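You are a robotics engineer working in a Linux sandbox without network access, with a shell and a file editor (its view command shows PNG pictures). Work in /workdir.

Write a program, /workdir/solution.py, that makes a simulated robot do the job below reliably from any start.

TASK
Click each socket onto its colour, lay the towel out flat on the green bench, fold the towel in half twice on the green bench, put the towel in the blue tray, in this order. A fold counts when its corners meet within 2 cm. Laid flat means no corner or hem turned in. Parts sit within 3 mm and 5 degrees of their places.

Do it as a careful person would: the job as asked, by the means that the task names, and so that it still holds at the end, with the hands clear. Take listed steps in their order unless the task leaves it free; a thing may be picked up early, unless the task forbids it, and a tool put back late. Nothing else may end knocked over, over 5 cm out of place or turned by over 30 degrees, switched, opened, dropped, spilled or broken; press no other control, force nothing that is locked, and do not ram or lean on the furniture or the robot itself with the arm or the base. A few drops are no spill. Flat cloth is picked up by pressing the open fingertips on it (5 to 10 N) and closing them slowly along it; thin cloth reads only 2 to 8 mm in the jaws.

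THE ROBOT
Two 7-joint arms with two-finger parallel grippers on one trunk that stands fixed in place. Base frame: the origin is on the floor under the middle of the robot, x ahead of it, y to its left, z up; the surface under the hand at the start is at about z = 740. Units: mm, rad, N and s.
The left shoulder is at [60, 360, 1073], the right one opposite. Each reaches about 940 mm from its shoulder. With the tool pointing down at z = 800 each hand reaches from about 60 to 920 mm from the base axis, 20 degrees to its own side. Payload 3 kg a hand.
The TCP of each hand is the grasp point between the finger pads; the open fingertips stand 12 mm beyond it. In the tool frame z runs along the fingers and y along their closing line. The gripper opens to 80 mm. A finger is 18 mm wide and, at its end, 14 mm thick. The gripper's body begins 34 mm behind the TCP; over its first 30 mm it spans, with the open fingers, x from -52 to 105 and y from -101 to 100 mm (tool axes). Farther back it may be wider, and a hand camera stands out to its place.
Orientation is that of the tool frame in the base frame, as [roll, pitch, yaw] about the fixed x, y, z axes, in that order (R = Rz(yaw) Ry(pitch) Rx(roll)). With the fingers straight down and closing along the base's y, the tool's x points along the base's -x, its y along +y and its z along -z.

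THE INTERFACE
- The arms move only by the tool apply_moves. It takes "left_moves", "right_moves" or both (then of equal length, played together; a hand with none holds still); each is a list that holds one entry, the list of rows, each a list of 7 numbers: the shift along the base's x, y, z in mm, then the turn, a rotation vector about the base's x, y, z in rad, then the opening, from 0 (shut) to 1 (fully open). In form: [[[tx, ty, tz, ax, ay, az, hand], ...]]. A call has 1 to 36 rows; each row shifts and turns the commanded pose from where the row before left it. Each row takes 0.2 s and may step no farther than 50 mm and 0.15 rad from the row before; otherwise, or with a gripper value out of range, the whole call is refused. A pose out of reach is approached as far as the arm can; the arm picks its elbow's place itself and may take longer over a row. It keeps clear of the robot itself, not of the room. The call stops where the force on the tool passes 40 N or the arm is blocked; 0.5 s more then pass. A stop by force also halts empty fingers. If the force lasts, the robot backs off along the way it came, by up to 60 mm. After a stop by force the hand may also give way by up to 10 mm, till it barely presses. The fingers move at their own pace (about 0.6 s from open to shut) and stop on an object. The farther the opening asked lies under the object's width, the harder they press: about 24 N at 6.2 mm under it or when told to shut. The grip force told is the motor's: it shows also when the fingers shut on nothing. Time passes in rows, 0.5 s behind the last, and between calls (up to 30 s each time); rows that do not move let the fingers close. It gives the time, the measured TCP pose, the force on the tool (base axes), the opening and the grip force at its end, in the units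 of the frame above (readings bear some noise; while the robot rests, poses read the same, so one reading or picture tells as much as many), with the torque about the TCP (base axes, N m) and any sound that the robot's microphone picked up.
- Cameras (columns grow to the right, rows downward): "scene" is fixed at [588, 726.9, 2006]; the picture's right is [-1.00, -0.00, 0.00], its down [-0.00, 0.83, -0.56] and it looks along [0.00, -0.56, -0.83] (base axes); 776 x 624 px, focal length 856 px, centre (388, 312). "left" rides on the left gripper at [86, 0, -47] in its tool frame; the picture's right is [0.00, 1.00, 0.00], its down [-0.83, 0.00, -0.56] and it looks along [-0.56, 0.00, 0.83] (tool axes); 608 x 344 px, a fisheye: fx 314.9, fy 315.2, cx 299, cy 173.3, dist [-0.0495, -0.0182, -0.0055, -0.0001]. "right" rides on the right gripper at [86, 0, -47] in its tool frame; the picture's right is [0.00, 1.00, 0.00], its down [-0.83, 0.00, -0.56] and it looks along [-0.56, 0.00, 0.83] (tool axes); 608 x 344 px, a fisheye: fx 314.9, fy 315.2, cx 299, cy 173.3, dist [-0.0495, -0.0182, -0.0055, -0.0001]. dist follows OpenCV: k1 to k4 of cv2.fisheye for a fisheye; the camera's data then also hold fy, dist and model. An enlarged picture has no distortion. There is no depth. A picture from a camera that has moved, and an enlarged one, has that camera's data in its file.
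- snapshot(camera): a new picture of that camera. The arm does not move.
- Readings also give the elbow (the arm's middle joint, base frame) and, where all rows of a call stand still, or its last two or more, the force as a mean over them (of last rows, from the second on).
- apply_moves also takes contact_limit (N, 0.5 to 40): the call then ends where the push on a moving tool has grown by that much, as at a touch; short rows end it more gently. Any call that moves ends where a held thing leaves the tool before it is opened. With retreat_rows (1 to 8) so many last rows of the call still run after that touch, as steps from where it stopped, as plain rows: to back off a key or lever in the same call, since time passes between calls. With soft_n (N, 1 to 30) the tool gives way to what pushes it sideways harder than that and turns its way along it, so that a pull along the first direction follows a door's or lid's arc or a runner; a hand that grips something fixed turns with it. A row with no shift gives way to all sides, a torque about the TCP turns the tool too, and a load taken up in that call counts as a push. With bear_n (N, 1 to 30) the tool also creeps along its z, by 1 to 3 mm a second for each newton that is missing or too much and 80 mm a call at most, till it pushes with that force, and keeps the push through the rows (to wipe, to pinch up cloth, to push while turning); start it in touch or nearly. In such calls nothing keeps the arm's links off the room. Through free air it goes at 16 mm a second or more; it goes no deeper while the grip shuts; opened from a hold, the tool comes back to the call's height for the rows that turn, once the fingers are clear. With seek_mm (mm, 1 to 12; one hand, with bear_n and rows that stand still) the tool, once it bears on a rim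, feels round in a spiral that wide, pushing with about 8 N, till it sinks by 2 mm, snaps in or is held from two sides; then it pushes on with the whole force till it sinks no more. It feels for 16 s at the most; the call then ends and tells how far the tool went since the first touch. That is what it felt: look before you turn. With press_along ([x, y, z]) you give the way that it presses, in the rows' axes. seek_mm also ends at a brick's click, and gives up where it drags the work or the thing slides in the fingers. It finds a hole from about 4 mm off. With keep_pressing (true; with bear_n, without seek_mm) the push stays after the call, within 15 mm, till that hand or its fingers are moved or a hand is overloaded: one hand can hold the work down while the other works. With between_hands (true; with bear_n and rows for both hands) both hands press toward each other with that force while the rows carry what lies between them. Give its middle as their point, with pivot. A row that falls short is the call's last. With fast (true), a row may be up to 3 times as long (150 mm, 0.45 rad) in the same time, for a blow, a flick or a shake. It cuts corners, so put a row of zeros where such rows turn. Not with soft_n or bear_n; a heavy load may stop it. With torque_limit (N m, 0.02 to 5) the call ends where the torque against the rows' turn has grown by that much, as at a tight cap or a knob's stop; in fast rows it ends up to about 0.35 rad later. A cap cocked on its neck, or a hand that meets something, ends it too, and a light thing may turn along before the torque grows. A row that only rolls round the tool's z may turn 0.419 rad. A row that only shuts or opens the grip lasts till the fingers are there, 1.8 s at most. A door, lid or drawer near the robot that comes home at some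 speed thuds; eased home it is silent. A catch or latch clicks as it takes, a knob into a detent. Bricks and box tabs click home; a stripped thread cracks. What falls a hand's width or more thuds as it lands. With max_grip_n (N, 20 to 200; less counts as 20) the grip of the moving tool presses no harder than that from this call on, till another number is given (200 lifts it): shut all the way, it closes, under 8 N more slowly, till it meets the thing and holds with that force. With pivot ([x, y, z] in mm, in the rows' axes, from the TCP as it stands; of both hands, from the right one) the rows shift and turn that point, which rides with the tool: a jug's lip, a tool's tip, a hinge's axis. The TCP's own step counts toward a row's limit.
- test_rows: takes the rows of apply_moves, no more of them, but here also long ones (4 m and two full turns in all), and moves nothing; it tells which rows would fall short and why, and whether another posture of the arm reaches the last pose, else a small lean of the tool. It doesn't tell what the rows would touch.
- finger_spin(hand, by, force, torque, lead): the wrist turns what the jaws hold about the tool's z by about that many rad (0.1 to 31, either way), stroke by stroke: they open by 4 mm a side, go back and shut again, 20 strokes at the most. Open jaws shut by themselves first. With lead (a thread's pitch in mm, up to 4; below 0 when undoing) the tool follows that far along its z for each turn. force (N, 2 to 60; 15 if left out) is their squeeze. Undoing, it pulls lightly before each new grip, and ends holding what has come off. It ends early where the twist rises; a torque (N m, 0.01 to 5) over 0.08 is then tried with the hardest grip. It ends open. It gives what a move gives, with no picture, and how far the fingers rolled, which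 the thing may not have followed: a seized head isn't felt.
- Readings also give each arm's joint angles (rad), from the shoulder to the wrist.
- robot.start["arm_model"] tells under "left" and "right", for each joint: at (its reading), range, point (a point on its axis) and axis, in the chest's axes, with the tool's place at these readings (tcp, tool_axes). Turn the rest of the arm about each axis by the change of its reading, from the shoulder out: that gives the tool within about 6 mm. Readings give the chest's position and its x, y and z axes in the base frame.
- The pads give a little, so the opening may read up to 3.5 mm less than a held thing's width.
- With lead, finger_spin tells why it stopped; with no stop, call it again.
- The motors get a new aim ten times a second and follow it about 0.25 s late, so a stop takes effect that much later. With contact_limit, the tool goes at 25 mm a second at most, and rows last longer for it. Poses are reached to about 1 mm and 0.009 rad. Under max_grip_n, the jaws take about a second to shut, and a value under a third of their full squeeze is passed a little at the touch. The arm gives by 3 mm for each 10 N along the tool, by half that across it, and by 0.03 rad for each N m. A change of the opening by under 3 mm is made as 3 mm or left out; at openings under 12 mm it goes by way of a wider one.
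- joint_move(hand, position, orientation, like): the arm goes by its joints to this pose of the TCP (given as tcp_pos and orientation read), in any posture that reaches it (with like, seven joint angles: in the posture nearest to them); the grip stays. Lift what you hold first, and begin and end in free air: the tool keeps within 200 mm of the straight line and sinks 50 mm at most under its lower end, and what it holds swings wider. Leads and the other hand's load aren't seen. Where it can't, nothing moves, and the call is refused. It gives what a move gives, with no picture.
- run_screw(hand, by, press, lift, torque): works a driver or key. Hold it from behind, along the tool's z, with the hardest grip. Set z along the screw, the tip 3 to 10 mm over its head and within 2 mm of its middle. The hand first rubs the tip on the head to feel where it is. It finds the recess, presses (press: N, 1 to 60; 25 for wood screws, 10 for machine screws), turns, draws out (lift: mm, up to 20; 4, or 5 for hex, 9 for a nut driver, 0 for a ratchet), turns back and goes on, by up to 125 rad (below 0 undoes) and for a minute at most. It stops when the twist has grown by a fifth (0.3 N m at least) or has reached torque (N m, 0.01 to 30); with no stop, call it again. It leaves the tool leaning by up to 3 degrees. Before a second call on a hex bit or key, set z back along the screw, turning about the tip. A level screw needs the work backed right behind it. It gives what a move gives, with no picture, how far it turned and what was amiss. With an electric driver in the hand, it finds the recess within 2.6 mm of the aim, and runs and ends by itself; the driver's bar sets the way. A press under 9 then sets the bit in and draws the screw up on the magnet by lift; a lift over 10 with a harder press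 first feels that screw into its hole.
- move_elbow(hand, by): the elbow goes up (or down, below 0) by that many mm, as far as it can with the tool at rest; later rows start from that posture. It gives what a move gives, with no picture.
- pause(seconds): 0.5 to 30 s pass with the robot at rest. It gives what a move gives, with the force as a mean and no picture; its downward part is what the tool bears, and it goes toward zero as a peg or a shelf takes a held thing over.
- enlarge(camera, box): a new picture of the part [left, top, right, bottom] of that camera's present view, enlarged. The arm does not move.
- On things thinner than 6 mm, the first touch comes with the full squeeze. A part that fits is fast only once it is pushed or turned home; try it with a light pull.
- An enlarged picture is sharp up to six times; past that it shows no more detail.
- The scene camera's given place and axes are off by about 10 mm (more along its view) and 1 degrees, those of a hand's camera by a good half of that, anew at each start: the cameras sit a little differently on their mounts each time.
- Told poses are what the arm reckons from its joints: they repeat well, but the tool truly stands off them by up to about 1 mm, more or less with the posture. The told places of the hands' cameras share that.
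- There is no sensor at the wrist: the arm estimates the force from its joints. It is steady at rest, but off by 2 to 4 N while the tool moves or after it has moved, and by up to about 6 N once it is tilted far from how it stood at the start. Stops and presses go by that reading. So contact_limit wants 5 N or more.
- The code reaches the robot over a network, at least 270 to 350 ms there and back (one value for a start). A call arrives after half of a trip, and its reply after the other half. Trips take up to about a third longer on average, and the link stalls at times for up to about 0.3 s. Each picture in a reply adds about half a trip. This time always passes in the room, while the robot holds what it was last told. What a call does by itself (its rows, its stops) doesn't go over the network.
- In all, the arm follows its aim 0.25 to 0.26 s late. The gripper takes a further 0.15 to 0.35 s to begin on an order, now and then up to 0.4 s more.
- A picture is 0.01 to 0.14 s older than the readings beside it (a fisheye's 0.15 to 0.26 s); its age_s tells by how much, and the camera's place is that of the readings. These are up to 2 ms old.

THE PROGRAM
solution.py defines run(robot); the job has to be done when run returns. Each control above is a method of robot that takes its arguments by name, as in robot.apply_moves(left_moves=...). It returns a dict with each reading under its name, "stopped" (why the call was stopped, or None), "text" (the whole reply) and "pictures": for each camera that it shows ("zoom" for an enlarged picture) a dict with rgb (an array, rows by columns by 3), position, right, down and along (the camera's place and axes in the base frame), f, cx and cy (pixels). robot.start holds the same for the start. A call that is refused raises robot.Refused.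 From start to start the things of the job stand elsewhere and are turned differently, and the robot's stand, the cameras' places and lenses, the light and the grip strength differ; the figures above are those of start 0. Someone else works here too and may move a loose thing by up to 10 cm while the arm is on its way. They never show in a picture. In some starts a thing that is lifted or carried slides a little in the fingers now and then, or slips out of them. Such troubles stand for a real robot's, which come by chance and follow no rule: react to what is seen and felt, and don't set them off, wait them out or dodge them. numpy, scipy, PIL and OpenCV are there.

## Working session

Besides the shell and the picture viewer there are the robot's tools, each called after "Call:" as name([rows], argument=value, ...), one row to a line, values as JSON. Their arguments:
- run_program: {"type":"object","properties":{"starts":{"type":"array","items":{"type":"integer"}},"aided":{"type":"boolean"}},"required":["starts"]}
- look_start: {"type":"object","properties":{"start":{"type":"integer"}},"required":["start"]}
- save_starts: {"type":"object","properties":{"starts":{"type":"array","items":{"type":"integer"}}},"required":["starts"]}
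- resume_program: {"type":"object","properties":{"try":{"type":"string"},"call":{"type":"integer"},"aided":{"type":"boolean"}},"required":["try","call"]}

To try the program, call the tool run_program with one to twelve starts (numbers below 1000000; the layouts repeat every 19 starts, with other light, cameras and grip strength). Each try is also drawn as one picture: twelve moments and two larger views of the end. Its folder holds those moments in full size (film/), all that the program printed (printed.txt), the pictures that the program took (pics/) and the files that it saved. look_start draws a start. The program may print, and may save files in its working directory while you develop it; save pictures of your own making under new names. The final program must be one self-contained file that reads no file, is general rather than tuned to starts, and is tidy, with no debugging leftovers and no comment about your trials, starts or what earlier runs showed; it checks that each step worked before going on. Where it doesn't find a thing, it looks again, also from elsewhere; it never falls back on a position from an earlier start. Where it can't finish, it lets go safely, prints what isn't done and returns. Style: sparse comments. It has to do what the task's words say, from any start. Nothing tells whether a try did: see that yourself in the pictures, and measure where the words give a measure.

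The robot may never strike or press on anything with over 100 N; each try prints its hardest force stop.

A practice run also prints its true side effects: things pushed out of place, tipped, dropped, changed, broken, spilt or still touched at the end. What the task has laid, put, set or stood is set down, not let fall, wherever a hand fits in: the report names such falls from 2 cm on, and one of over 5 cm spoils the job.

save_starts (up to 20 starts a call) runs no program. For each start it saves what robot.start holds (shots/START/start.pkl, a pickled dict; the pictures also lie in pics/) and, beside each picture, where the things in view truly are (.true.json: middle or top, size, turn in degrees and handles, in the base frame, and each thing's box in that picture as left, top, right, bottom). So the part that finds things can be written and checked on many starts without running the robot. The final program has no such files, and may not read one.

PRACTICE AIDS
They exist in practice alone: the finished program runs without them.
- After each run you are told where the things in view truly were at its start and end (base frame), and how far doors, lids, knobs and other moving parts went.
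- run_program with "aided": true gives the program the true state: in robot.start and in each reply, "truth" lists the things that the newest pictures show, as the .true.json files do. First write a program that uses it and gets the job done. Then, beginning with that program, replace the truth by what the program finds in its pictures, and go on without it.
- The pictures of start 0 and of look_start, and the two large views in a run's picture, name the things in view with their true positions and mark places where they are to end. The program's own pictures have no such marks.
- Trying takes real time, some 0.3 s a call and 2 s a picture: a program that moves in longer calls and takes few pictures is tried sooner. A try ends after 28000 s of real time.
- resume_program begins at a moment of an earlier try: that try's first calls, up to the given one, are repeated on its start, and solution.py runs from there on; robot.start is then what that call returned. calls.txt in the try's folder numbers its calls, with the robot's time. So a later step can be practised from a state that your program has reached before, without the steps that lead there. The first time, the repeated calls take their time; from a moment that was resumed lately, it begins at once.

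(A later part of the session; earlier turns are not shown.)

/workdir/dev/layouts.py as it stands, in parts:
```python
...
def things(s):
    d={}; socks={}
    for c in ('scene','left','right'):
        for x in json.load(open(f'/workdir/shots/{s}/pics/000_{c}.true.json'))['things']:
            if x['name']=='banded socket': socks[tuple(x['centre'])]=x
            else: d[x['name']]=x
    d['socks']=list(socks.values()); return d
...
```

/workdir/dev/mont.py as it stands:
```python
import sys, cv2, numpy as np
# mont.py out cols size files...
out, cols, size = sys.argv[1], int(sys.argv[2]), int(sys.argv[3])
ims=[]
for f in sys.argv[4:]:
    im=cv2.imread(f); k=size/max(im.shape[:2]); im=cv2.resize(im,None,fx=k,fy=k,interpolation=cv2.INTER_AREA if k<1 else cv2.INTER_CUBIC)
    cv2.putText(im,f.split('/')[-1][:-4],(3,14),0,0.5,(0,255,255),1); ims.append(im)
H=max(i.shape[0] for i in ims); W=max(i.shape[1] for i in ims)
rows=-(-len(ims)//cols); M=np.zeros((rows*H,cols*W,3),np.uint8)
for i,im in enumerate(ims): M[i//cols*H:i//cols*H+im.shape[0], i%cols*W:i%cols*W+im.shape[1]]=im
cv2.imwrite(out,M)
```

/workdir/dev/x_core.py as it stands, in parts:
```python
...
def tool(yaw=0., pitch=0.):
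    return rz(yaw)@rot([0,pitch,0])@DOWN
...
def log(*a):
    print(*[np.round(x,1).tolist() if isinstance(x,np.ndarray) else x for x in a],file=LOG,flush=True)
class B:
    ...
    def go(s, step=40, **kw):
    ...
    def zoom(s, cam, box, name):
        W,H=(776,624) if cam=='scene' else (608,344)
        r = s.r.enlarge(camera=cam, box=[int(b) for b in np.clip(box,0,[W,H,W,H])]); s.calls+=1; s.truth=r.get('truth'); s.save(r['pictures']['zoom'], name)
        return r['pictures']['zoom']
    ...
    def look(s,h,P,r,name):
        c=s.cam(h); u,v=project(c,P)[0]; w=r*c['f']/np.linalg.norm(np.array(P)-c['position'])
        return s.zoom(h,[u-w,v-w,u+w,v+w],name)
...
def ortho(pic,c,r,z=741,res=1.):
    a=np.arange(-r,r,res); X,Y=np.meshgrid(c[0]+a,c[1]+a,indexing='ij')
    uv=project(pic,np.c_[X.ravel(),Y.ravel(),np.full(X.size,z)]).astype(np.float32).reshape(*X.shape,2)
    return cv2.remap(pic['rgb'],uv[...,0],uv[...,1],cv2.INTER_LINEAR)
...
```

Call:
run_program(starts=[8,9,15], aided=true)

```text
start 8: the program ran to its end; ended at 84 s after 39 calls; force stops 0; side effects: none; picture: runs/006_start8/film.png
truly, at the start (base frame, mm): socket rail middle [530.0, 171.0, 763.0], turned -86.0 degrees; banded socket middle [654.0, 311.0, 768.0], turned -67.0 degrees; banded socket middle [584.0, 243.0, 768.0], turned -169.0 degrees; banded socket middle [455.0, 341.0, 749.0], turned 173.0 degrees; banded socket middle [523.0, 311.0, 768.0], turned 80.0 degrees; banded socket middle [414.0, 241.0, 768.0], turned -178.0 degrees; banded socket middle [468.0, 245.0, 768.0], turned -106.0 degrees; banded socket middle [537.0, 247.0, 768.0], turned -105.0 degrees; banded socket middle [363.0, 229.0, 768.0], turned 33.0 degrees; towel middle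 [508.0, -52.0, 761.0], its own corners [[525.0, -86.0, 741.0], [611.0, -30.0, 751.0], [531.0, 43.0, 741.0], [410.0, -160.0, 741.0]], 25% lying open; green bench top [720.0, -110.0, 740.0], turned -90.0 degrees; towel tray top [496.0, -450.0, 744.0], turned -96.0 degrees; socket board middle [526.0, 229.0, 746.0], turned -86.0 degrees; blue tray middle [496.0, -450.0, 755.0], turned -96.0 degrees
truly, at the end (base frame, mm): socket rail middle [530.0, 171.0, 763.0], turned -86.0 degrees; banded socket middle [654.0, 311.0, 768.0], turned -67.0 degrees; banded socket middle [584.0, 243.0, 768.0], turned -169.0 degrees; banded socket middle [455.0, 341.0, 749.0], turned 173.0 degrees; banded socket middle [523.0, 311.0, 768.0], turned 80.0 degrees; banded socket middle [414.0, 241.0, 768.0], turned -178.0 degrees; banded socket middle [468.0, 245.0, 768.0], turned -106.0 degrees; banded socket middle [537.0, 247.0, 768.0], turned -105.0 degrees; banded socket middle [363.0, 229.0, 768.0], turned 33.0 degrees; towel middle [548.0, -203.0, 757.0], its own corners [[622.0, -273.0, 750.0], [501.0, -126.0, 741.0], [552.0, -265.0, 741.0], [333.0, -202.0, 756.0]], 28% lying open; green bench top [720.0, -110.0, 740.0], turned -90.0 degrees; towel tray top [496.0, -450.0, 744.0], turned -96.0 degrees; socket board middle [526.0, 229.0, 746.0], turned -86.0 degrees

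start 9: the program ran to its end; ended at 90 s after 40 calls; force stops 0; side effects: none; picture: runs/006_start9/film.png
truly, at the start (base frame, mm): socket rail middle [515.0, 162.0, 763.0], turned -90.0 degrees; banded socket middle [601.0, 255.0, 768.0], turned -66.0 degrees; banded socket middle [554.0, 277.0, 768.0], turned -36.0 degrees; banded socket middle [400.0, 320.0, 756.0], turned -65.0 degrees; banded socket middle [564.0, 229.0, 768.0], turned 78.0 degrees; banded socket middle [351.0, 224.0, 768.0], turned -71.0 degrees; banded socket middle [345.0, 343.0, 752.0], turned 11.0 degrees; banded socket middle [349.0, 269.0, 768.0], turned -40.0 degrees; banded socket middle [439.0, 229.0, 768.0], turned 147.0 degrees; towel middle [526.0, -78.0, 761.0], its own corners [[551.0, -105.0, 741.0], [603.0, -2.0, 745.0], [491.0, -9.0, 741.0], [490.0, -202.0, 741.0]], 22% lying open; green bench top [720.0, -110.0, 740.0], turned -90.0 degrees; towel tray top [498.0, -428.0, 744.0], turned -95.0 degrees; socket board middle [515.0, 220.0, 746.0], turned -90.0 degrees; blue tray middle [498.0, -428.0, 755.0], turned -95.0 degrees
truly, at the end (base frame, mm): socket rail middle [515.0, 162.0, 763.0], turned -90.0 degrees; banded socket middle [601.0, 255.0, 768.0], turned -66.0 degrees; banded socket middle [554.0, 277.0, 768.0], turned -36.0 degrees; banded socket middle [400.0, 320.0, 756.0], turned -65.0 degrees; banded socket middle [564.0, 229.0, 768.0], turned 78.0 degrees; banded socket middle [351.0, 224.0, 768.0], turned -71.0 degrees; banded socket middle [345.0, 343.0, 752.0], turned 11.0 degrees; banded socket middle [349.0, 269.0, 768.0], turned -40.0 degrees; banded socket middle [439.0, 229.0, 768.0], turned 147.0 degrees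; towel middle [536.0, -218.0, 752.0], its own corners [[663.0, -211.0, 743.0], [565.0, -86.0, 741.0], [525.0, -249.0, 741.0], [349.0, -257.0, 741.0]], 31% lying open; green bench top [720.0, -110.0, 740.0], turned -90.0 degrees; towel tray top [498.0, -428.0, 744.0], turned -95.0 degrees; socket board middle [515.0, 220.0, 746.0], turned -90.0 degrees

start 15: the program ran to its end; ended at 89 s after 40 calls; force stops 3, the hardest at 48 N; side effects: none; picture: runs/006_start15/film.png
truly, at the start (base frame, mm): socket rail middle [510.0, 170.0, 763.0], turned -88.0 degrees; banded socket middle [435.0, 252.0, 768.0], turned 125.0 degrees; banded socket middle [565.0, 310.0, 768.0], turned -26.0 degrees; banded socket middle [656.0, 300.0, 768.0], turned 79.0 degrees; banded socket middle [500.0, 230.0, 768.0], turned -178.0 degrees; banded socket middle [604.0, 309.0, 768.0], turned 171.0 degrees; banded socket middle [383.0, 235.0, 768.0], turned 156.0 degrees; banded socket middle [571.0, 231.0, 768.0], turned -100.0 degrees; banded socket middle [380.0, 283.0, 768.0], turned 177.0 degrees; towel middle [521.0, -100.0, 762.0], its own corners [[556.0, -117.0, 741.0], [562.0, 12.0, 753.0], [452.0, -23.0, 741.0], [521.0, -249.0, 743.0]], 25% lying open; green bench top [720.0, -110.0, 740.0], turned -90.0 degrees; towel tray top [551.0, -476.0, 744.0], turned -97.0 degrees; socket board middle [508.0, 228.0, 746.0], turned -88.0 degrees; blue tray middle [551.0, -476.0, 755.0], turned -97.0 degrees
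truly, at the end (base frame, mm): socket rail middle [510.0, 170.0, 763.0], turned -88.0 degrees; banded socket middle [435.0, 252.0, 768.0], turned 125.0 degrees; banded socket middle [565.0, 310.0, 768.0], turned -26.0 degrees; banded socket middle [656.0, 300.0, 768.0], turned 79.0 degrees; banded socket middle [500.0, 230.0, 768.0], turned -178.0 degrees; banded socket middle [604.0, 309.0, 768.0], turned 171.0 degrees; banded socket middle [383.0, 235.0, 768.0], turned 156.0 degrees; banded socket middle [571.0, 231.0, 768.0], turned -100.0 degrees; banded socket middle [380.0, 283.0, 768.0], turned 177.0 degrees; towel middle [520.0, -85.0, 759.0], its own corners [[556.0, 47.0, 741.0], [527.0, 46.0, 741.0], [530.0, -205.0, 741.0], [482.0, -252.0, 751.0]], 23% lying open; green bench top [720.0, -110.0, 740.0], turned -90.0 degrees; towel tray top [551.0, -476.0, 744.0], turned -97.0 degrees; socket board middle [508.0, 228.0, 746.0], turned -88.0 degrees
```

```bash
cd /workdir/runs; R=006; grep -hE "^p(01|04|09|11)|bear" ${R}_start{8,9,15}/log.txt | cut -c1-170; for s in 8 9 15; do ls ${R}_start$s/p{02,04,05,07,08,09,11}*.png; done > /tmp/l; python3 ../dev/mont.py ../dev/v.png 7 280 $(cat /tmp/l)
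```

```text
  #4 t=11.4 n=9 {'bear_n': 6} ('r', [430.6, -138.0, 754.1], [-1.1, 2.6, 5.1], 2.5, 39.7)  
p01_hang ([[546.0, -9.0, 983.0], [556.0, 67.0, 815.0], [488.0, -14.0, 935.0], [495.0, 5.0, 1274.0]], 0.14, 1292.0)
  #13 t=33.8 n=9 {'bear_n': 6} ('l', [581.9, 35.1, 754.5], [-0.5, -0.5, 5.8], 0.0, 33.8)  
p04_tri ([[528.0, -286.0, 828.0], [544.0, -50.0, 741.0], [497.0, -254.0, 778.0], [495.0, -244.0, 1116.0]], 0.17, 1134.0)
  #28 t=61.1 n=9 {'bear_n': 6} ('l', [620.2, -219.8, 824.2], [-1.9, -0.8, 0.5], 0.0, 32.5)  
p09_two ([[676.0, -311.0, 743.0], [539.0, -54.0, 741.0], [561.0, -299.0, 759.0], [394.0, -283.0, 886.0]], 0.27, 904.0)
p11_flat ([[622.0, -273.0, 750.0], [501.0, -126.0, 741.0], [552.0, -265.0, 741.0], [333.0, -202.0, 756.0]], 0.28, 792.0)
  #4 t=8.7 n=9 {'bear_n': 6} ('r', [499.1, -172.7, 754.3], [-0.8, 1.1, 5.9], 2.5, 34.9)  
p01_hang ([[546.0, -43.0, 972.0], [512.0, -23.0, 795.0], [475.0, 73.0, 964.0], [510.0, -24.0, 1264.0]], 0.13, 1286.0)
  #13 t=36.4 n=9 {'bear_n': 6} ('l', [537.1, -93.9, 761.2], [0.6, -1.2, 6.1], 6.8, 5.6)  
p04_tri ([[571.0, -242.0, 741.0], [511.0, -42.0, 741.0], [457.0, -146.0, 741.0], [510.0, -232.0, 1020.0]], 0.24, 1042.0)
  #29 t=66.7 n=9 {'bear_n': 6} ('l', [504.1, -90.7, 756.1], [0.5, -0.6, 5.7], 0.0, 27.7)  
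p09_two ([[611.0, -181.0, 834.0], [496.0, -66.0, 741.0], [451.0, -291.0, 822.0], [511.0, -232.0, 1127.0]], 0.17, 1149.0)
p11_flat ([[663.0, -211.0, 743.0], [565.0, -86.0, 741.0], [525.0, -249.0, 741.0], [349.0, -257.0, 741.0]], 0.31, 785.0)
  #4 t=8.5 n=9 {'bear_n': 6} ('r', [521.5, -218.6, 754.8], [1.8, 0.3, 6.2], 2.2, 38.9)  
p01_hang ([[524.0, -55.0, 965.0], [508.0, -44.0, 812.0], [498.0, -26.0, 956.0], [503.0, -64.0, 1249.0]], 0.14, 1286.0)
  #13 t=35.9 n=9 {'bear_n': 6} ('l', [511.6, -98.0, 755.9], [2.1, -3.3, 6.0], 7.9, 4.4)  
p04_tri ([[560.0, -7.0, 997.0], [505.0, 125.0, 949.0], [495.0, -156.0, 851.0], [505.0, -311.0, 1090.0]], 0.27, 1129.0)
  #29 t=67.3 n=9 {'bear_n': 6} ('l', [481.5, -195.1, 755.8], [0.9, -3.4, 5.6], 2.2, 38.6)  
p09_two ([[511.0, 34.0, 997.0], [505.0, 3.0, 779.0], [465.0, -228.0, 776.0], [482.0, -270.0, 1058.0]], 0.14, 1098.0)
p11_flat ([[556.0, 47.0, 741.0], [527.0, 46.0, 741.0], [530.0, -205.0, 741.0], [482.0, -252.0, 751.0]], 0.23, 801.0)
```

View /workdir/dev/v.png

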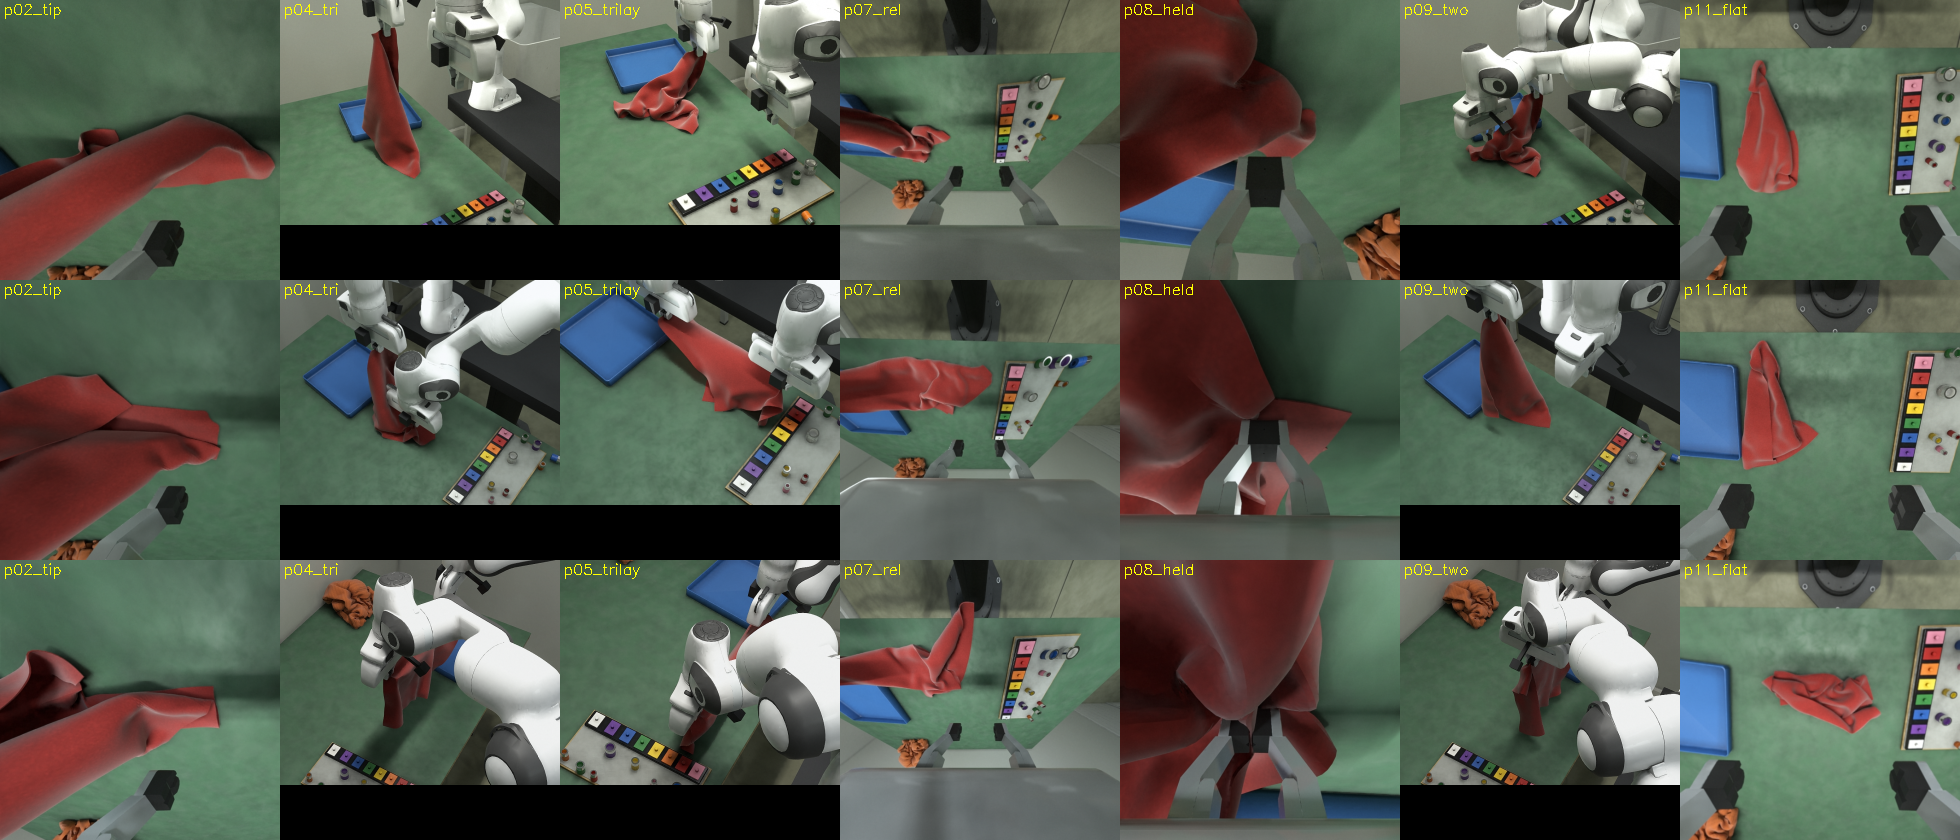

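```bash
cd /workdir
cat dev/x_core.py > solution.py; cat >> solution.py <<'EOF'
def aim(P,yaw,pitch,dist):
    R=tool(yaw,pitch); along=R@np.array([-0.5622,0,0.827])
    return (np.array(P)-along*dist-R@np.array([85,0,-47]), R)
def run(robot):
    b = B(robot)
    T={t['name']:t for t in b.truth}
    c=np.array(T['socket rail']['centre']); bc=np.array(T['socket board']['centre'])
    b.go(left=([430,250,1100],tool(0,0.35)),right=([430,-250,1100],tool(0,0.35)))
    b.zoom('left',[120,0,480,344],'overL'); b.zoom('right',[120,0,480,344],'overR')
    for k,(yaw,pitch) in enumerate([(0,0.2),(-1.57,0.2),(-0.8,0.0)]):
        b.go(left=aim(bc+[0,20,0],yaw,pitch,330))
        for dx in (-95,95): b.look('left',bc+[dx,20,0],150,'board%d'%k)
    for k,(dx,yaw,pitch) in enumerate([(-60,-1.57,0),(60,-1.57,0.3),(0,-0.7,0),(0,0,0.),(0,0.7,0.2)]):
        b.go(left=aim(c+[dx,0,0],yaw,pitch,220))
        b.look('left',c+[dx,0,0],110,'railL%d'%k)
        if k==0: b.look('left',c+[dx,0,0],35,'stud')
    b.go(left=([480,330,1000],tool(0,0)))
    for k,(dx,yaw,pitch) in enumerate([(-60,1.57,0),(60,1.57,0.3),(0,0,0.),(0,-0.7,0.2)]):
        b.go(right=aim(c+[dx,0,0],yaw,pitch,220))
        b.look('right',c+[dx,0,0],110,'railR%d'%k)
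    if abs(c[0]-511)<1:
        b.go(left=([500,200,950],tool(0,0)),right=aim([500,200,1000],1.57,-0.9,400))
        b.look('right',[490,200,1020],130,'grip')
        b.go(left=([500,200,950],tool(-1.57,0)))
        b.look('right',[490,200,1020],130,'grip')
        b.go(left=([500,200,950],tool(-0.6,0)))
        b.look('right',[500,200,950],45,'grip')
        b.zoom('left',[400,240,500,340],'finger')
EOF
```

```text
(no output)
```

Call:
run_program(starts=[0,1,2,9,10,13], aided=true)

```text
start 0: the program ran to its end; ended at 52 s after 39 calls; force stops 0; side effects: none; picture: runs/007_start0/film.png
truly, at the start (base frame, mm): socket rail middle [511.0, 109.0, 763.0], turned 93.0 degrees; banded socket middle [442.0, 174.0, 768.0], turned 19.0 degrees; banded socket middle [523.0, 249.0, 768.0], turned -172.0 degrees; banded socket middle [349.0, 233.0, 768.0], turned 80.0 degrees; banded socket middle [554.0, 168.0, 768.0], turned 155.0 degrees; banded socket middle [617.0, 246.0, 768.0], turned 58.0 degrees; banded socket middle [310.0, 221.0, 768.0], turned -10.0 degrees; banded socket middle [373.0, 178.0, 768.0], turned -160.0 degrees; banded socket middle [299.0, 295.0, 754.0], turned -175.0 degrees; towel middle [445.0, -216.0, 759.0], its own corners [[482.0, -239.0, 741.0], [529.0, -127.0, 743.0], [366.0, -178.0, 741.0], [393.0, -355.0, 748.0]], 29% lying open; green bench top [670.0, -160.0, 740.0], turned -90.0 degrees; towel tray top [487.0, -468.0, 744.0], turned -84.0 degrees; socket board middle [467.0, 175.0, 746.0], turned -90.0 degrees; blue tray middle [487.0, -468.0, 755.0], turned -84.0 degrees
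truly, at the end (base frame, mm): socket rail middle [511.0, 109.0, 763.0], turned 93.0 degrees; banded socket middle [442.0, 174.0, 768.0], turned 19.0 degrees; banded socket middle [523.0, 249.0, 768.0], turned -172.0 degrees; banded socket middle [349.0, 233.0, 768.0], turned 80.0 degrees; banded socket middle [554.0, 168.0, 768.0], turned 155.0 degrees; banded socket middle [617.0, 246.0, 768.0], turned 58.0 degrees; banded socket middle [310.0, 221.0, 768.0], turned -10.0 degrees; banded socket middle [373.0, 178.0, 768.0], turned -160.0 degrees; banded socket middle [299.0, 295.0, 754.0], turned -175.0 degrees; towel middle [445.0, -216.0, 759.0], its own corners [[482.0, -239.0, 741.0], [529.0, -127.0, 743.0], [366.0, -178.0, 741.0], [393.0, -355.0, 748.0]], 29% lying open; green bench top [670.0, -160.0, 740.0], turned -90.0 degrees; socket board middle [467.0, 175.0, 746.0], turned -90.0 degrees

start 1: the program ran to its end; ended at 39 s after 32 calls; force stops 0; side effects: none; picture: runs/007_start1/film.png
truly, at the start (base frame, mm): socket rail middle [508.0, 73.0, 763.0], turned 87.0 degrees; banded socket middle [380.0, 153.0, 768.0], turned -46.0 degrees; banded socket middle [473.0, 164.0, 768.0], turned 34.0 degrees; banded socket middle [287.0, 255.0, 749.0], turned 16.0 degrees; banded socket middle [486.0, 235.0, 768.0], turned -100.0 degrees; banded socket middle [599.0, 256.0, 768.0], turned 48.0 degrees; banded socket middle [328.0, 136.0, 768.0], turned -19.0 degrees; banded socket middle [560.0, 173.0, 768.0], turned 158.0 degrees; banded socket middle [427.0, 160.0, 768.0], turned -8.0 degrees; towel middle [481.0, -207.0, 759.0], its own corners [[507.0, -233.0, 741.0], [554.0, -121.0, 746.0], [446.0, -127.0, 741.0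], [407.0, -338.0, 754.0]], 30% lying open; green bench top [670.0, -160.0, 740.0], turned -90.0 degrees; towel tray top [443.0, -479.0, 744.0], turned -102.0 degrees; socket board middle [461.0, 155.0, 746.0], turned -82.0 degrees; blue tray middle [443.0, -479.0, 755.0], turned -102.0 degrees
truly, at the end (base frame, mm): socket rail middle [508.0, 73.0, 763.0], turned 87.0 degrees; banded socket middle [380.0, 153.0, 768.0], turned -46.0 degrees; banded socket middle [473.0, 164.0, 768.0], turned 34.0 degrees; banded socket middle [287.0, 255.0, 749.0], turned 16.0 degrees; banded socket middle [486.0, 235.0, 768.0], turned -100.0 degrees; banded socket middle [599.0, 256.0, 768.0], turned 48.0 degrees; banded socket middle [328.0, 136.0, 768.0], turned -19.0 degrees; banded socket middle [560.0, 173.0, 768.0], turned 158.0 degrees; banded socket middle [427.0, 160.0, 768.0], turned -8.0 degrees; towel middle [481.0, -207.0, 759.0], its own corners [[507.0, -233.0, 741.0], [554.0, -121.0, 746.0], [446.0, -127.0, 741.0], [407.0, -338.0, 754.0]], 30% lying open; green bench top [670.0, -160.0, 740.0], turned -90.0 degrees; towel tray top [443.0, -479.0, 744.0], turned -102.0 degrees; socket board middle [461.0, 155.0, 746.0], turned -82.0 degrees

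start 2: the program ran to its end; ended at 44 s after 32 calls; force stops 0; side effects: none; picture: runs/007_start2/film.png
truly, at the start (base frame, mm): socket rail middle [572.0, 67.0, 762.0], turned -97.0 degrees; banded socket middle [508.0, 159.0, 768.0], turned -169.0 degrees; banded socket middle [552.0, 249.0, 768.0], turned 40.0 degrees; banded socket middle [368.0, 245.0, 768.0], turned -154.0 degrees; banded socket middle [513.0, 227.0, 768.0], turned 58.0 degrees; banded socket middle [471.0, 163.0, 768.0], turned -65.0 degrees; banded socket middle [306.0, 188.0, 768.0], turned -114.0 degrees; banded socket middle [423.0, 287.0, 753.0], turned -1.0 degrees; banded socket middle [363.0, 138.0, 768.0], turned 154.0 degrees; towel middle [466.0, -168.0, 760.0], its own corners [[490.0, -194.0, 741.0], [544.0, -95.0, 750.0], [424.0, -86.0, 741.0], [405.0, -312.0, 769.0]], 28% lying open; green bench top [670.0, -160.0, 740.0], turned -90.0 degrees; towel tray top [447.0, -415.0, 744.0], turned -91.0 degrees; socket board middle [469.0, 167.0, 746.0], turned -91.0 degrees; blue tray middle [447.0, -415.0, 755.0], turned -91.0 degrees
truly, at the end (base frame, mm): socket rail middle [572.0, 67.0, 762.0], turned -97.0 degrees; banded socket middle [508.0, 159.0, 768.0], turned -169.0 degrees; banded socket middle [552.0, 249.0, 768.0], turned 40.0 degrees; banded socket middle [368.0, 245.0, 768.0], turned -154.0 degrees; banded socket middle [513.0, 227.0, 768.0], turned 58.0 degrees; banded socket middle [471.0, 163.0, 768.0], turned -65.0 degrees; banded socket middle [306.0, 188.0, 768.0], turned -114.0 degrees; banded socket middle [423.0, 287.0, 753.0], turned -1.0 degrees; banded socket middle [363.0, 138.0, 768.0], turned 154.0 degrees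; towel middle [466.0, -168.0, 760.0], its own corners [[490.0, -194.0, 741.0], [544.0, -95.0, 750.0], [424.0, -86.0, 741.0], [405.0, -312.0, 769.0]], 28% lying open; green bench top [670.0, -160.0, 740.0], turned -90.0 degrees; towel tray top [447.0, -415.0, 744.0], turned -91.0 degrees; socket board middle [469.0, 167.0, 746.0], turned -91.0 degrees

start 9: the program ran to its end; ended at 39 s after 32 calls; force stops 0; side effects: none; picture: runs/007_start9/film.png
truly, at the start (base frame, mm): socket rail middle [515.0, 162.0, 763.0], turned -90.0 degrees; banded socket middle [601.0, 255.0, 768.0], turned -66.0 degrees; banded socket middle [554.0, 277.0, 768.0], turned -36.0 degrees; banded socket middle [400.0, 320.0, 756.0], turned -65.0 degrees; banded socket middle [564.0, 229.0, 768.0], turned 78.0 degrees; banded socket middle [351.0, 224.0, 768.0], turned -71.0 degrees; banded socket middle [345.0, 343.0, 752.0], turned 11.0 degrees; banded socket middle [349.0, 269.0, 768.0], turned -40.0 degrees; banded socket middle [439.0, 229.0, 768.0], turned 147.0 degrees; towel middle [526.0, -78.0, 761.0], its own corners [[551.0, -105.0, 741.0], [603.0, -2.0, 745.0], [491.0, -9.0, 741.0], [490.0, -202.0, 741.0]], 22% lying open; green bench top [720.0, -110.0, 740.0], turned -90.0 degrees; towel tray top [498.0, -428.0, 744.0], turned -95.0 degrees; socket board middle [515.0, 220.0, 746.0], turned -90.0 degrees; blue tray middle [498.0, -428.0, 755.0], turned -95.0 degrees
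truly, at the end (base frame, mm): socket rail middle [515.0, 162.0, 763.0], turned -90.0 degrees; banded socket middle [601.0, 255.0, 768.0], turned -66.0 degrees; banded socket middle [554.0, 277.0, 768.0], turned -36.0 degrees; banded socket middle [400.0, 320.0, 756.0], turned -65.0 degrees; banded socket middle [564.0, 229.0, 768.0], turned 78.0 degrees; banded socket middle [351.0, 224.0, 768.0], turned -71.0 degrees; banded socket middle [345.0, 343.0, 752.0], turned 11.0 degrees; banded socket middle [349.0, 269.0, 768.0], turned -40.0 degrees; banded socket middle [439.0, 229.0, 768.0], turned 147.0 degrees; towel middle [526.0, -78.0, 761.0], its own corners [[551.0, -105.0, 741.0], [603.0, -2.0, 745.0], [491.0, -9.0, 741.0], [490.0, -202.0, 741.0]], 22% lying open; green bench top [720.0, -110.0, 740.0], turned -90.0 degrees; towel tray top [498.0, -428.0, 744.0], turned -95.0 degrees; socket board middle [515.0, 220.0, 746.0], turned -90.0 degrees

start 10: the program ran to its end; ended at 44 s after 32 calls; force stops 0; side effects: none; picture: runs/007_start10/film.png
truly, at the start (base frame, mm): socket rail middle [585.0, 119.0, 762.0], turned 104.0 degrees; banded socket middle [357.0, 291.0, 768.0], turned -106.0 degrees; banded socket middle [535.0, 331.0, 748.0], turned 3.0 degrees; banded socket middle [334.0, 171.0, 768.0], turned 68.0 degrees; banded socket middle [480.0, 212.0, 768.0], turned 19.0 degrees; banded socket middle [460.0, 274.0, 768.0], turned -36.0 degrees; banded socket middle [376.0, 211.0, 768.0], turned 78.0 degrees; banded socket middle [518.0, 234.0, 768.0], turned -88.0 degrees; banded socket middle [397.0, 279.0, 768.0], turned -88.0 degrees; towel middle [466.0, -118.0, 761.0], its own corners [[490.0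, -144.0, 741.0], [544.0, -45.0, 749.0], [430.0, -41.0, 741.0], [397.0, -253.0, 758.0]], 28% lying open; green bench top [670.0, -110.0, 740.0], turned -90.0 degrees; towel tray top [431.0, -357.0, 744.0], turned -87.0 degrees; socket board middle [458.0, 212.0, 746.0], turned -88.0 degrees; blue tray middle [431.0, -357.0, 755.0], turned -87.0 degrees
truly, at the end (base frame, mm): socket rail middle [585.0, 119.0, 762.0], turned 104.0 degrees; banded socket middle [357.0, 291.0, 768.0], turned -106.0 degrees; banded socket middle [535.0, 331.0, 748.0], turned 3.0 degrees; banded socket middle [334.0, 171.0, 768.0], turned 68.0 degrees; banded socket middle [480.0, 212.0, 768.0], turned 19.0 degrees; banded socket middle [460.0, 274.0, 768.0], turned -36.0 degrees; banded socket middle [376.0, 211.0, 768.0], turned 78.0 degrees; banded socket middle [518.0, 234.0, 768.0], turned -88.0 degrees; banded socket middle [397.0, 279.0, 768.0], turned -88.0 degrees; towel middle [466.0, -118.0, 761.0], its own corners [[490.0, -144.0, 741.0], [544.0, -45.0, 749.0], [430.0, -41.0, 741.0], [397.0, -253.0, 758.0]], 28% lying open; green bench top [670.0, -110.0, 740.0], turned -90.0 degrees; towel tray top [431.0, -357.0, 744.0], turned -87.0 degrees; socket board middle [458.0, 212.0, 746.0], turned -88.0 degrees

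start 13: the program ran to its end; ended at 37 s after 32 calls; force stops 0; side effects: none; picture: runs/007_start13/film.png
truly, at the start (base frame, mm): socket rail middle [567.0, 266.0, 763.0], turned -88.0 degrees; banded socket middle [473.0, 328.0, 768.0], turned -43.0 degrees; banded socket middle [581.0, 314.0, 768.0], turned -178.0 degrees; banded socket middle [732.0, 360.0, 768.0], turned -90.0 degrees; banded socket middle [666.0, 349.0, 768.0], turned 136.0 degrees; banded socket middle [592.0, 442.0, 750.0], turned -162.0 degrees; banded socket middle [548.0, 406.0, 768.0], turned 83.0 degrees; banded socket middle [673.0, 403.0, 768.0], turned -176.0 degrees; banded socket middle [487.0, 453.0, 754.0], turned -169.0 degrees; towel middle [610.0, -14.0, 761.0], its own corners [[638.0, -51.0, 741.0], [716.0, 42.0, 744.0], [564.0, 52.0, 741.0], [540.0, -132.0, 741.0]], 26% lying open; green bench top [770.0, -10.0, 740.0], turned -90.0 degrees; towel tray top [568.0, -329.0, 744.0], turned -104.0 degrees; blue tray middle [568.0, -329.0, 755.0], turned -104.0 degrees; socket board middle [565.0, 324.0, 746.0], turned -88.0 degrees
truly, at the end (base frame, mm): socket rail middle [567.0, 266.0, 763.0], turned -88.0 degrees; banded socket middle [473.0, 328.0, 768.0], turned -43.0 degrees; banded socket middle [581.0, 314.0, 768.0], turned -178.0 degrees; banded socket middle [732.0, 360.0, 768.0], turned -90.0 degrees; banded socket middle [666.0, 349.0, 768.0], turned 136.0 degrees; banded socket middle [592.0, 442.0, 750.0], turned -162.0 degrees; banded socket middle [548.0, 406.0, 768.0], turned 83.0 degrees; banded socket middle [673.0, 403.0, 768.0], turned -176.0 degrees; banded socket middle [487.0, 453.0, 754.0], turned -169.0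 degrees; towel middle [610.0, -14.0, 761.0], its own corners [[638.0, -51.0, 741.0], [716.0, 42.0, 744.0], [564.0, 52.0, 741.0], [540.0, -132.0, 741.0]], 26% lying open; green bench top [770.0, -10.0, 740.0], turned -90.0 degrees; towel tray top [568.0, -329.0, 744.0], turned -104.0 degrees; socket board middle [565.0, 324.0, 746.0], turned -88.0 degrees
```

```bash
cd /workdir/runs; R=007; python3 ../dev/mont.py ../dev/v.png 4 450 ${R}_start0/p{01,03,05,10,11,19,20,21,22}*.png ${R}_start10/p{06,11}*.png ${R}_start13/p05*.png
```

```text
(no output)
```

View /workdir/dev/v.png

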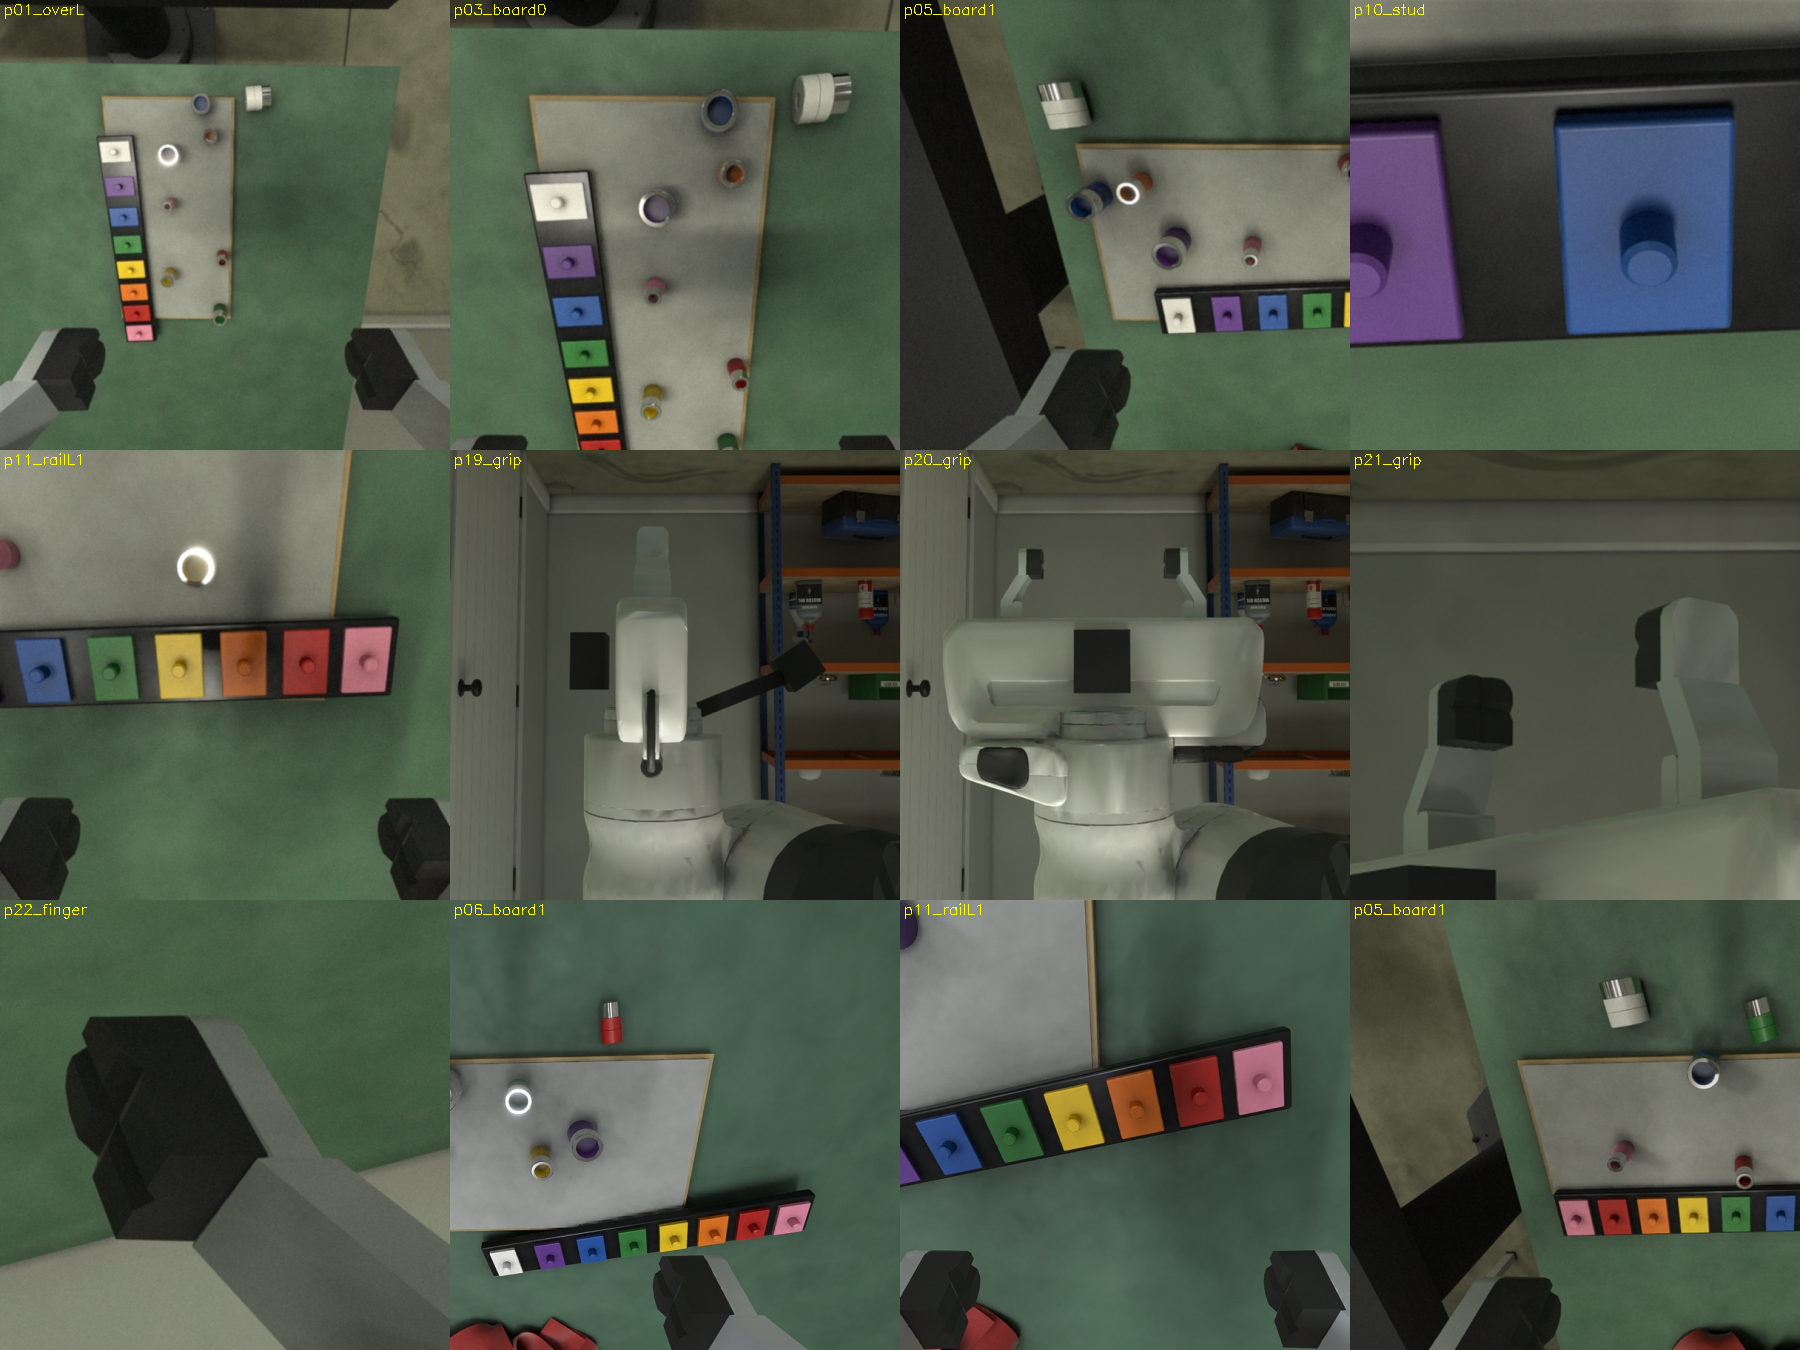

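```bash
cd /workdir; cat > dev/t.py <<'EOF'
import pickle,glob,numpy as np,cv2,os,sys
os.chdir('/tmp'); exec(open('/workdir/dev/x_core.py').read()); os.chdir('/workdir')
pic,tr=pickle.load(open(glob.glob('runs/007_start9/p02*.pkl')[0],'rb'))
out=[]
for n in ('p09','p11'):
    pic,tr=pickle.load(open(glob.glob(f'runs/007_start9/{n}*.pkl')[0],'rb'))
    o=ortho(pic,[515,162],180,767,0.25)[:,720-160:720+160]
    row=o[:,160+50].astype(float); v=row.max(1)>70
    e=np.flatnonzero(np.diff(v.astype(int)))*0.25-180; print(e)
    for s in (-20,20):
        col=o[720+4*s-40].astype(float); print(np.flatnonzero(np.diff((col.max(1)>60).astype(int)))*0.25-40)
    out.append(o.transpose(1,0,2))
cv2.imwrite('dev/v.png',np.vstack(out)[:,:,::-1])
EOF
python3 dev/t.py
```

```text
[-157.5  -154.25 -127.5  -119.5   -93.25  -84.    -57.25  -47.5   -20.75
   -8.25   17.5    32.     58.5 ]
[26.25 29.5  30.25 36.5 ]
[-15.   -14.25  24.5   36.  ]
[-79.   -54.   -43.75 -17.25  -4.5   21.    29.25  61.75  79.25 104.5
 123.75 150.5  156.25 158.25 159.   159.75 160.25]
[-19.75 -19.   -16.5  -14.    25.75  28.    28.5   32.  ]
[-16.75 -14.25   4.75   9.    24.5   31.5 ]
```

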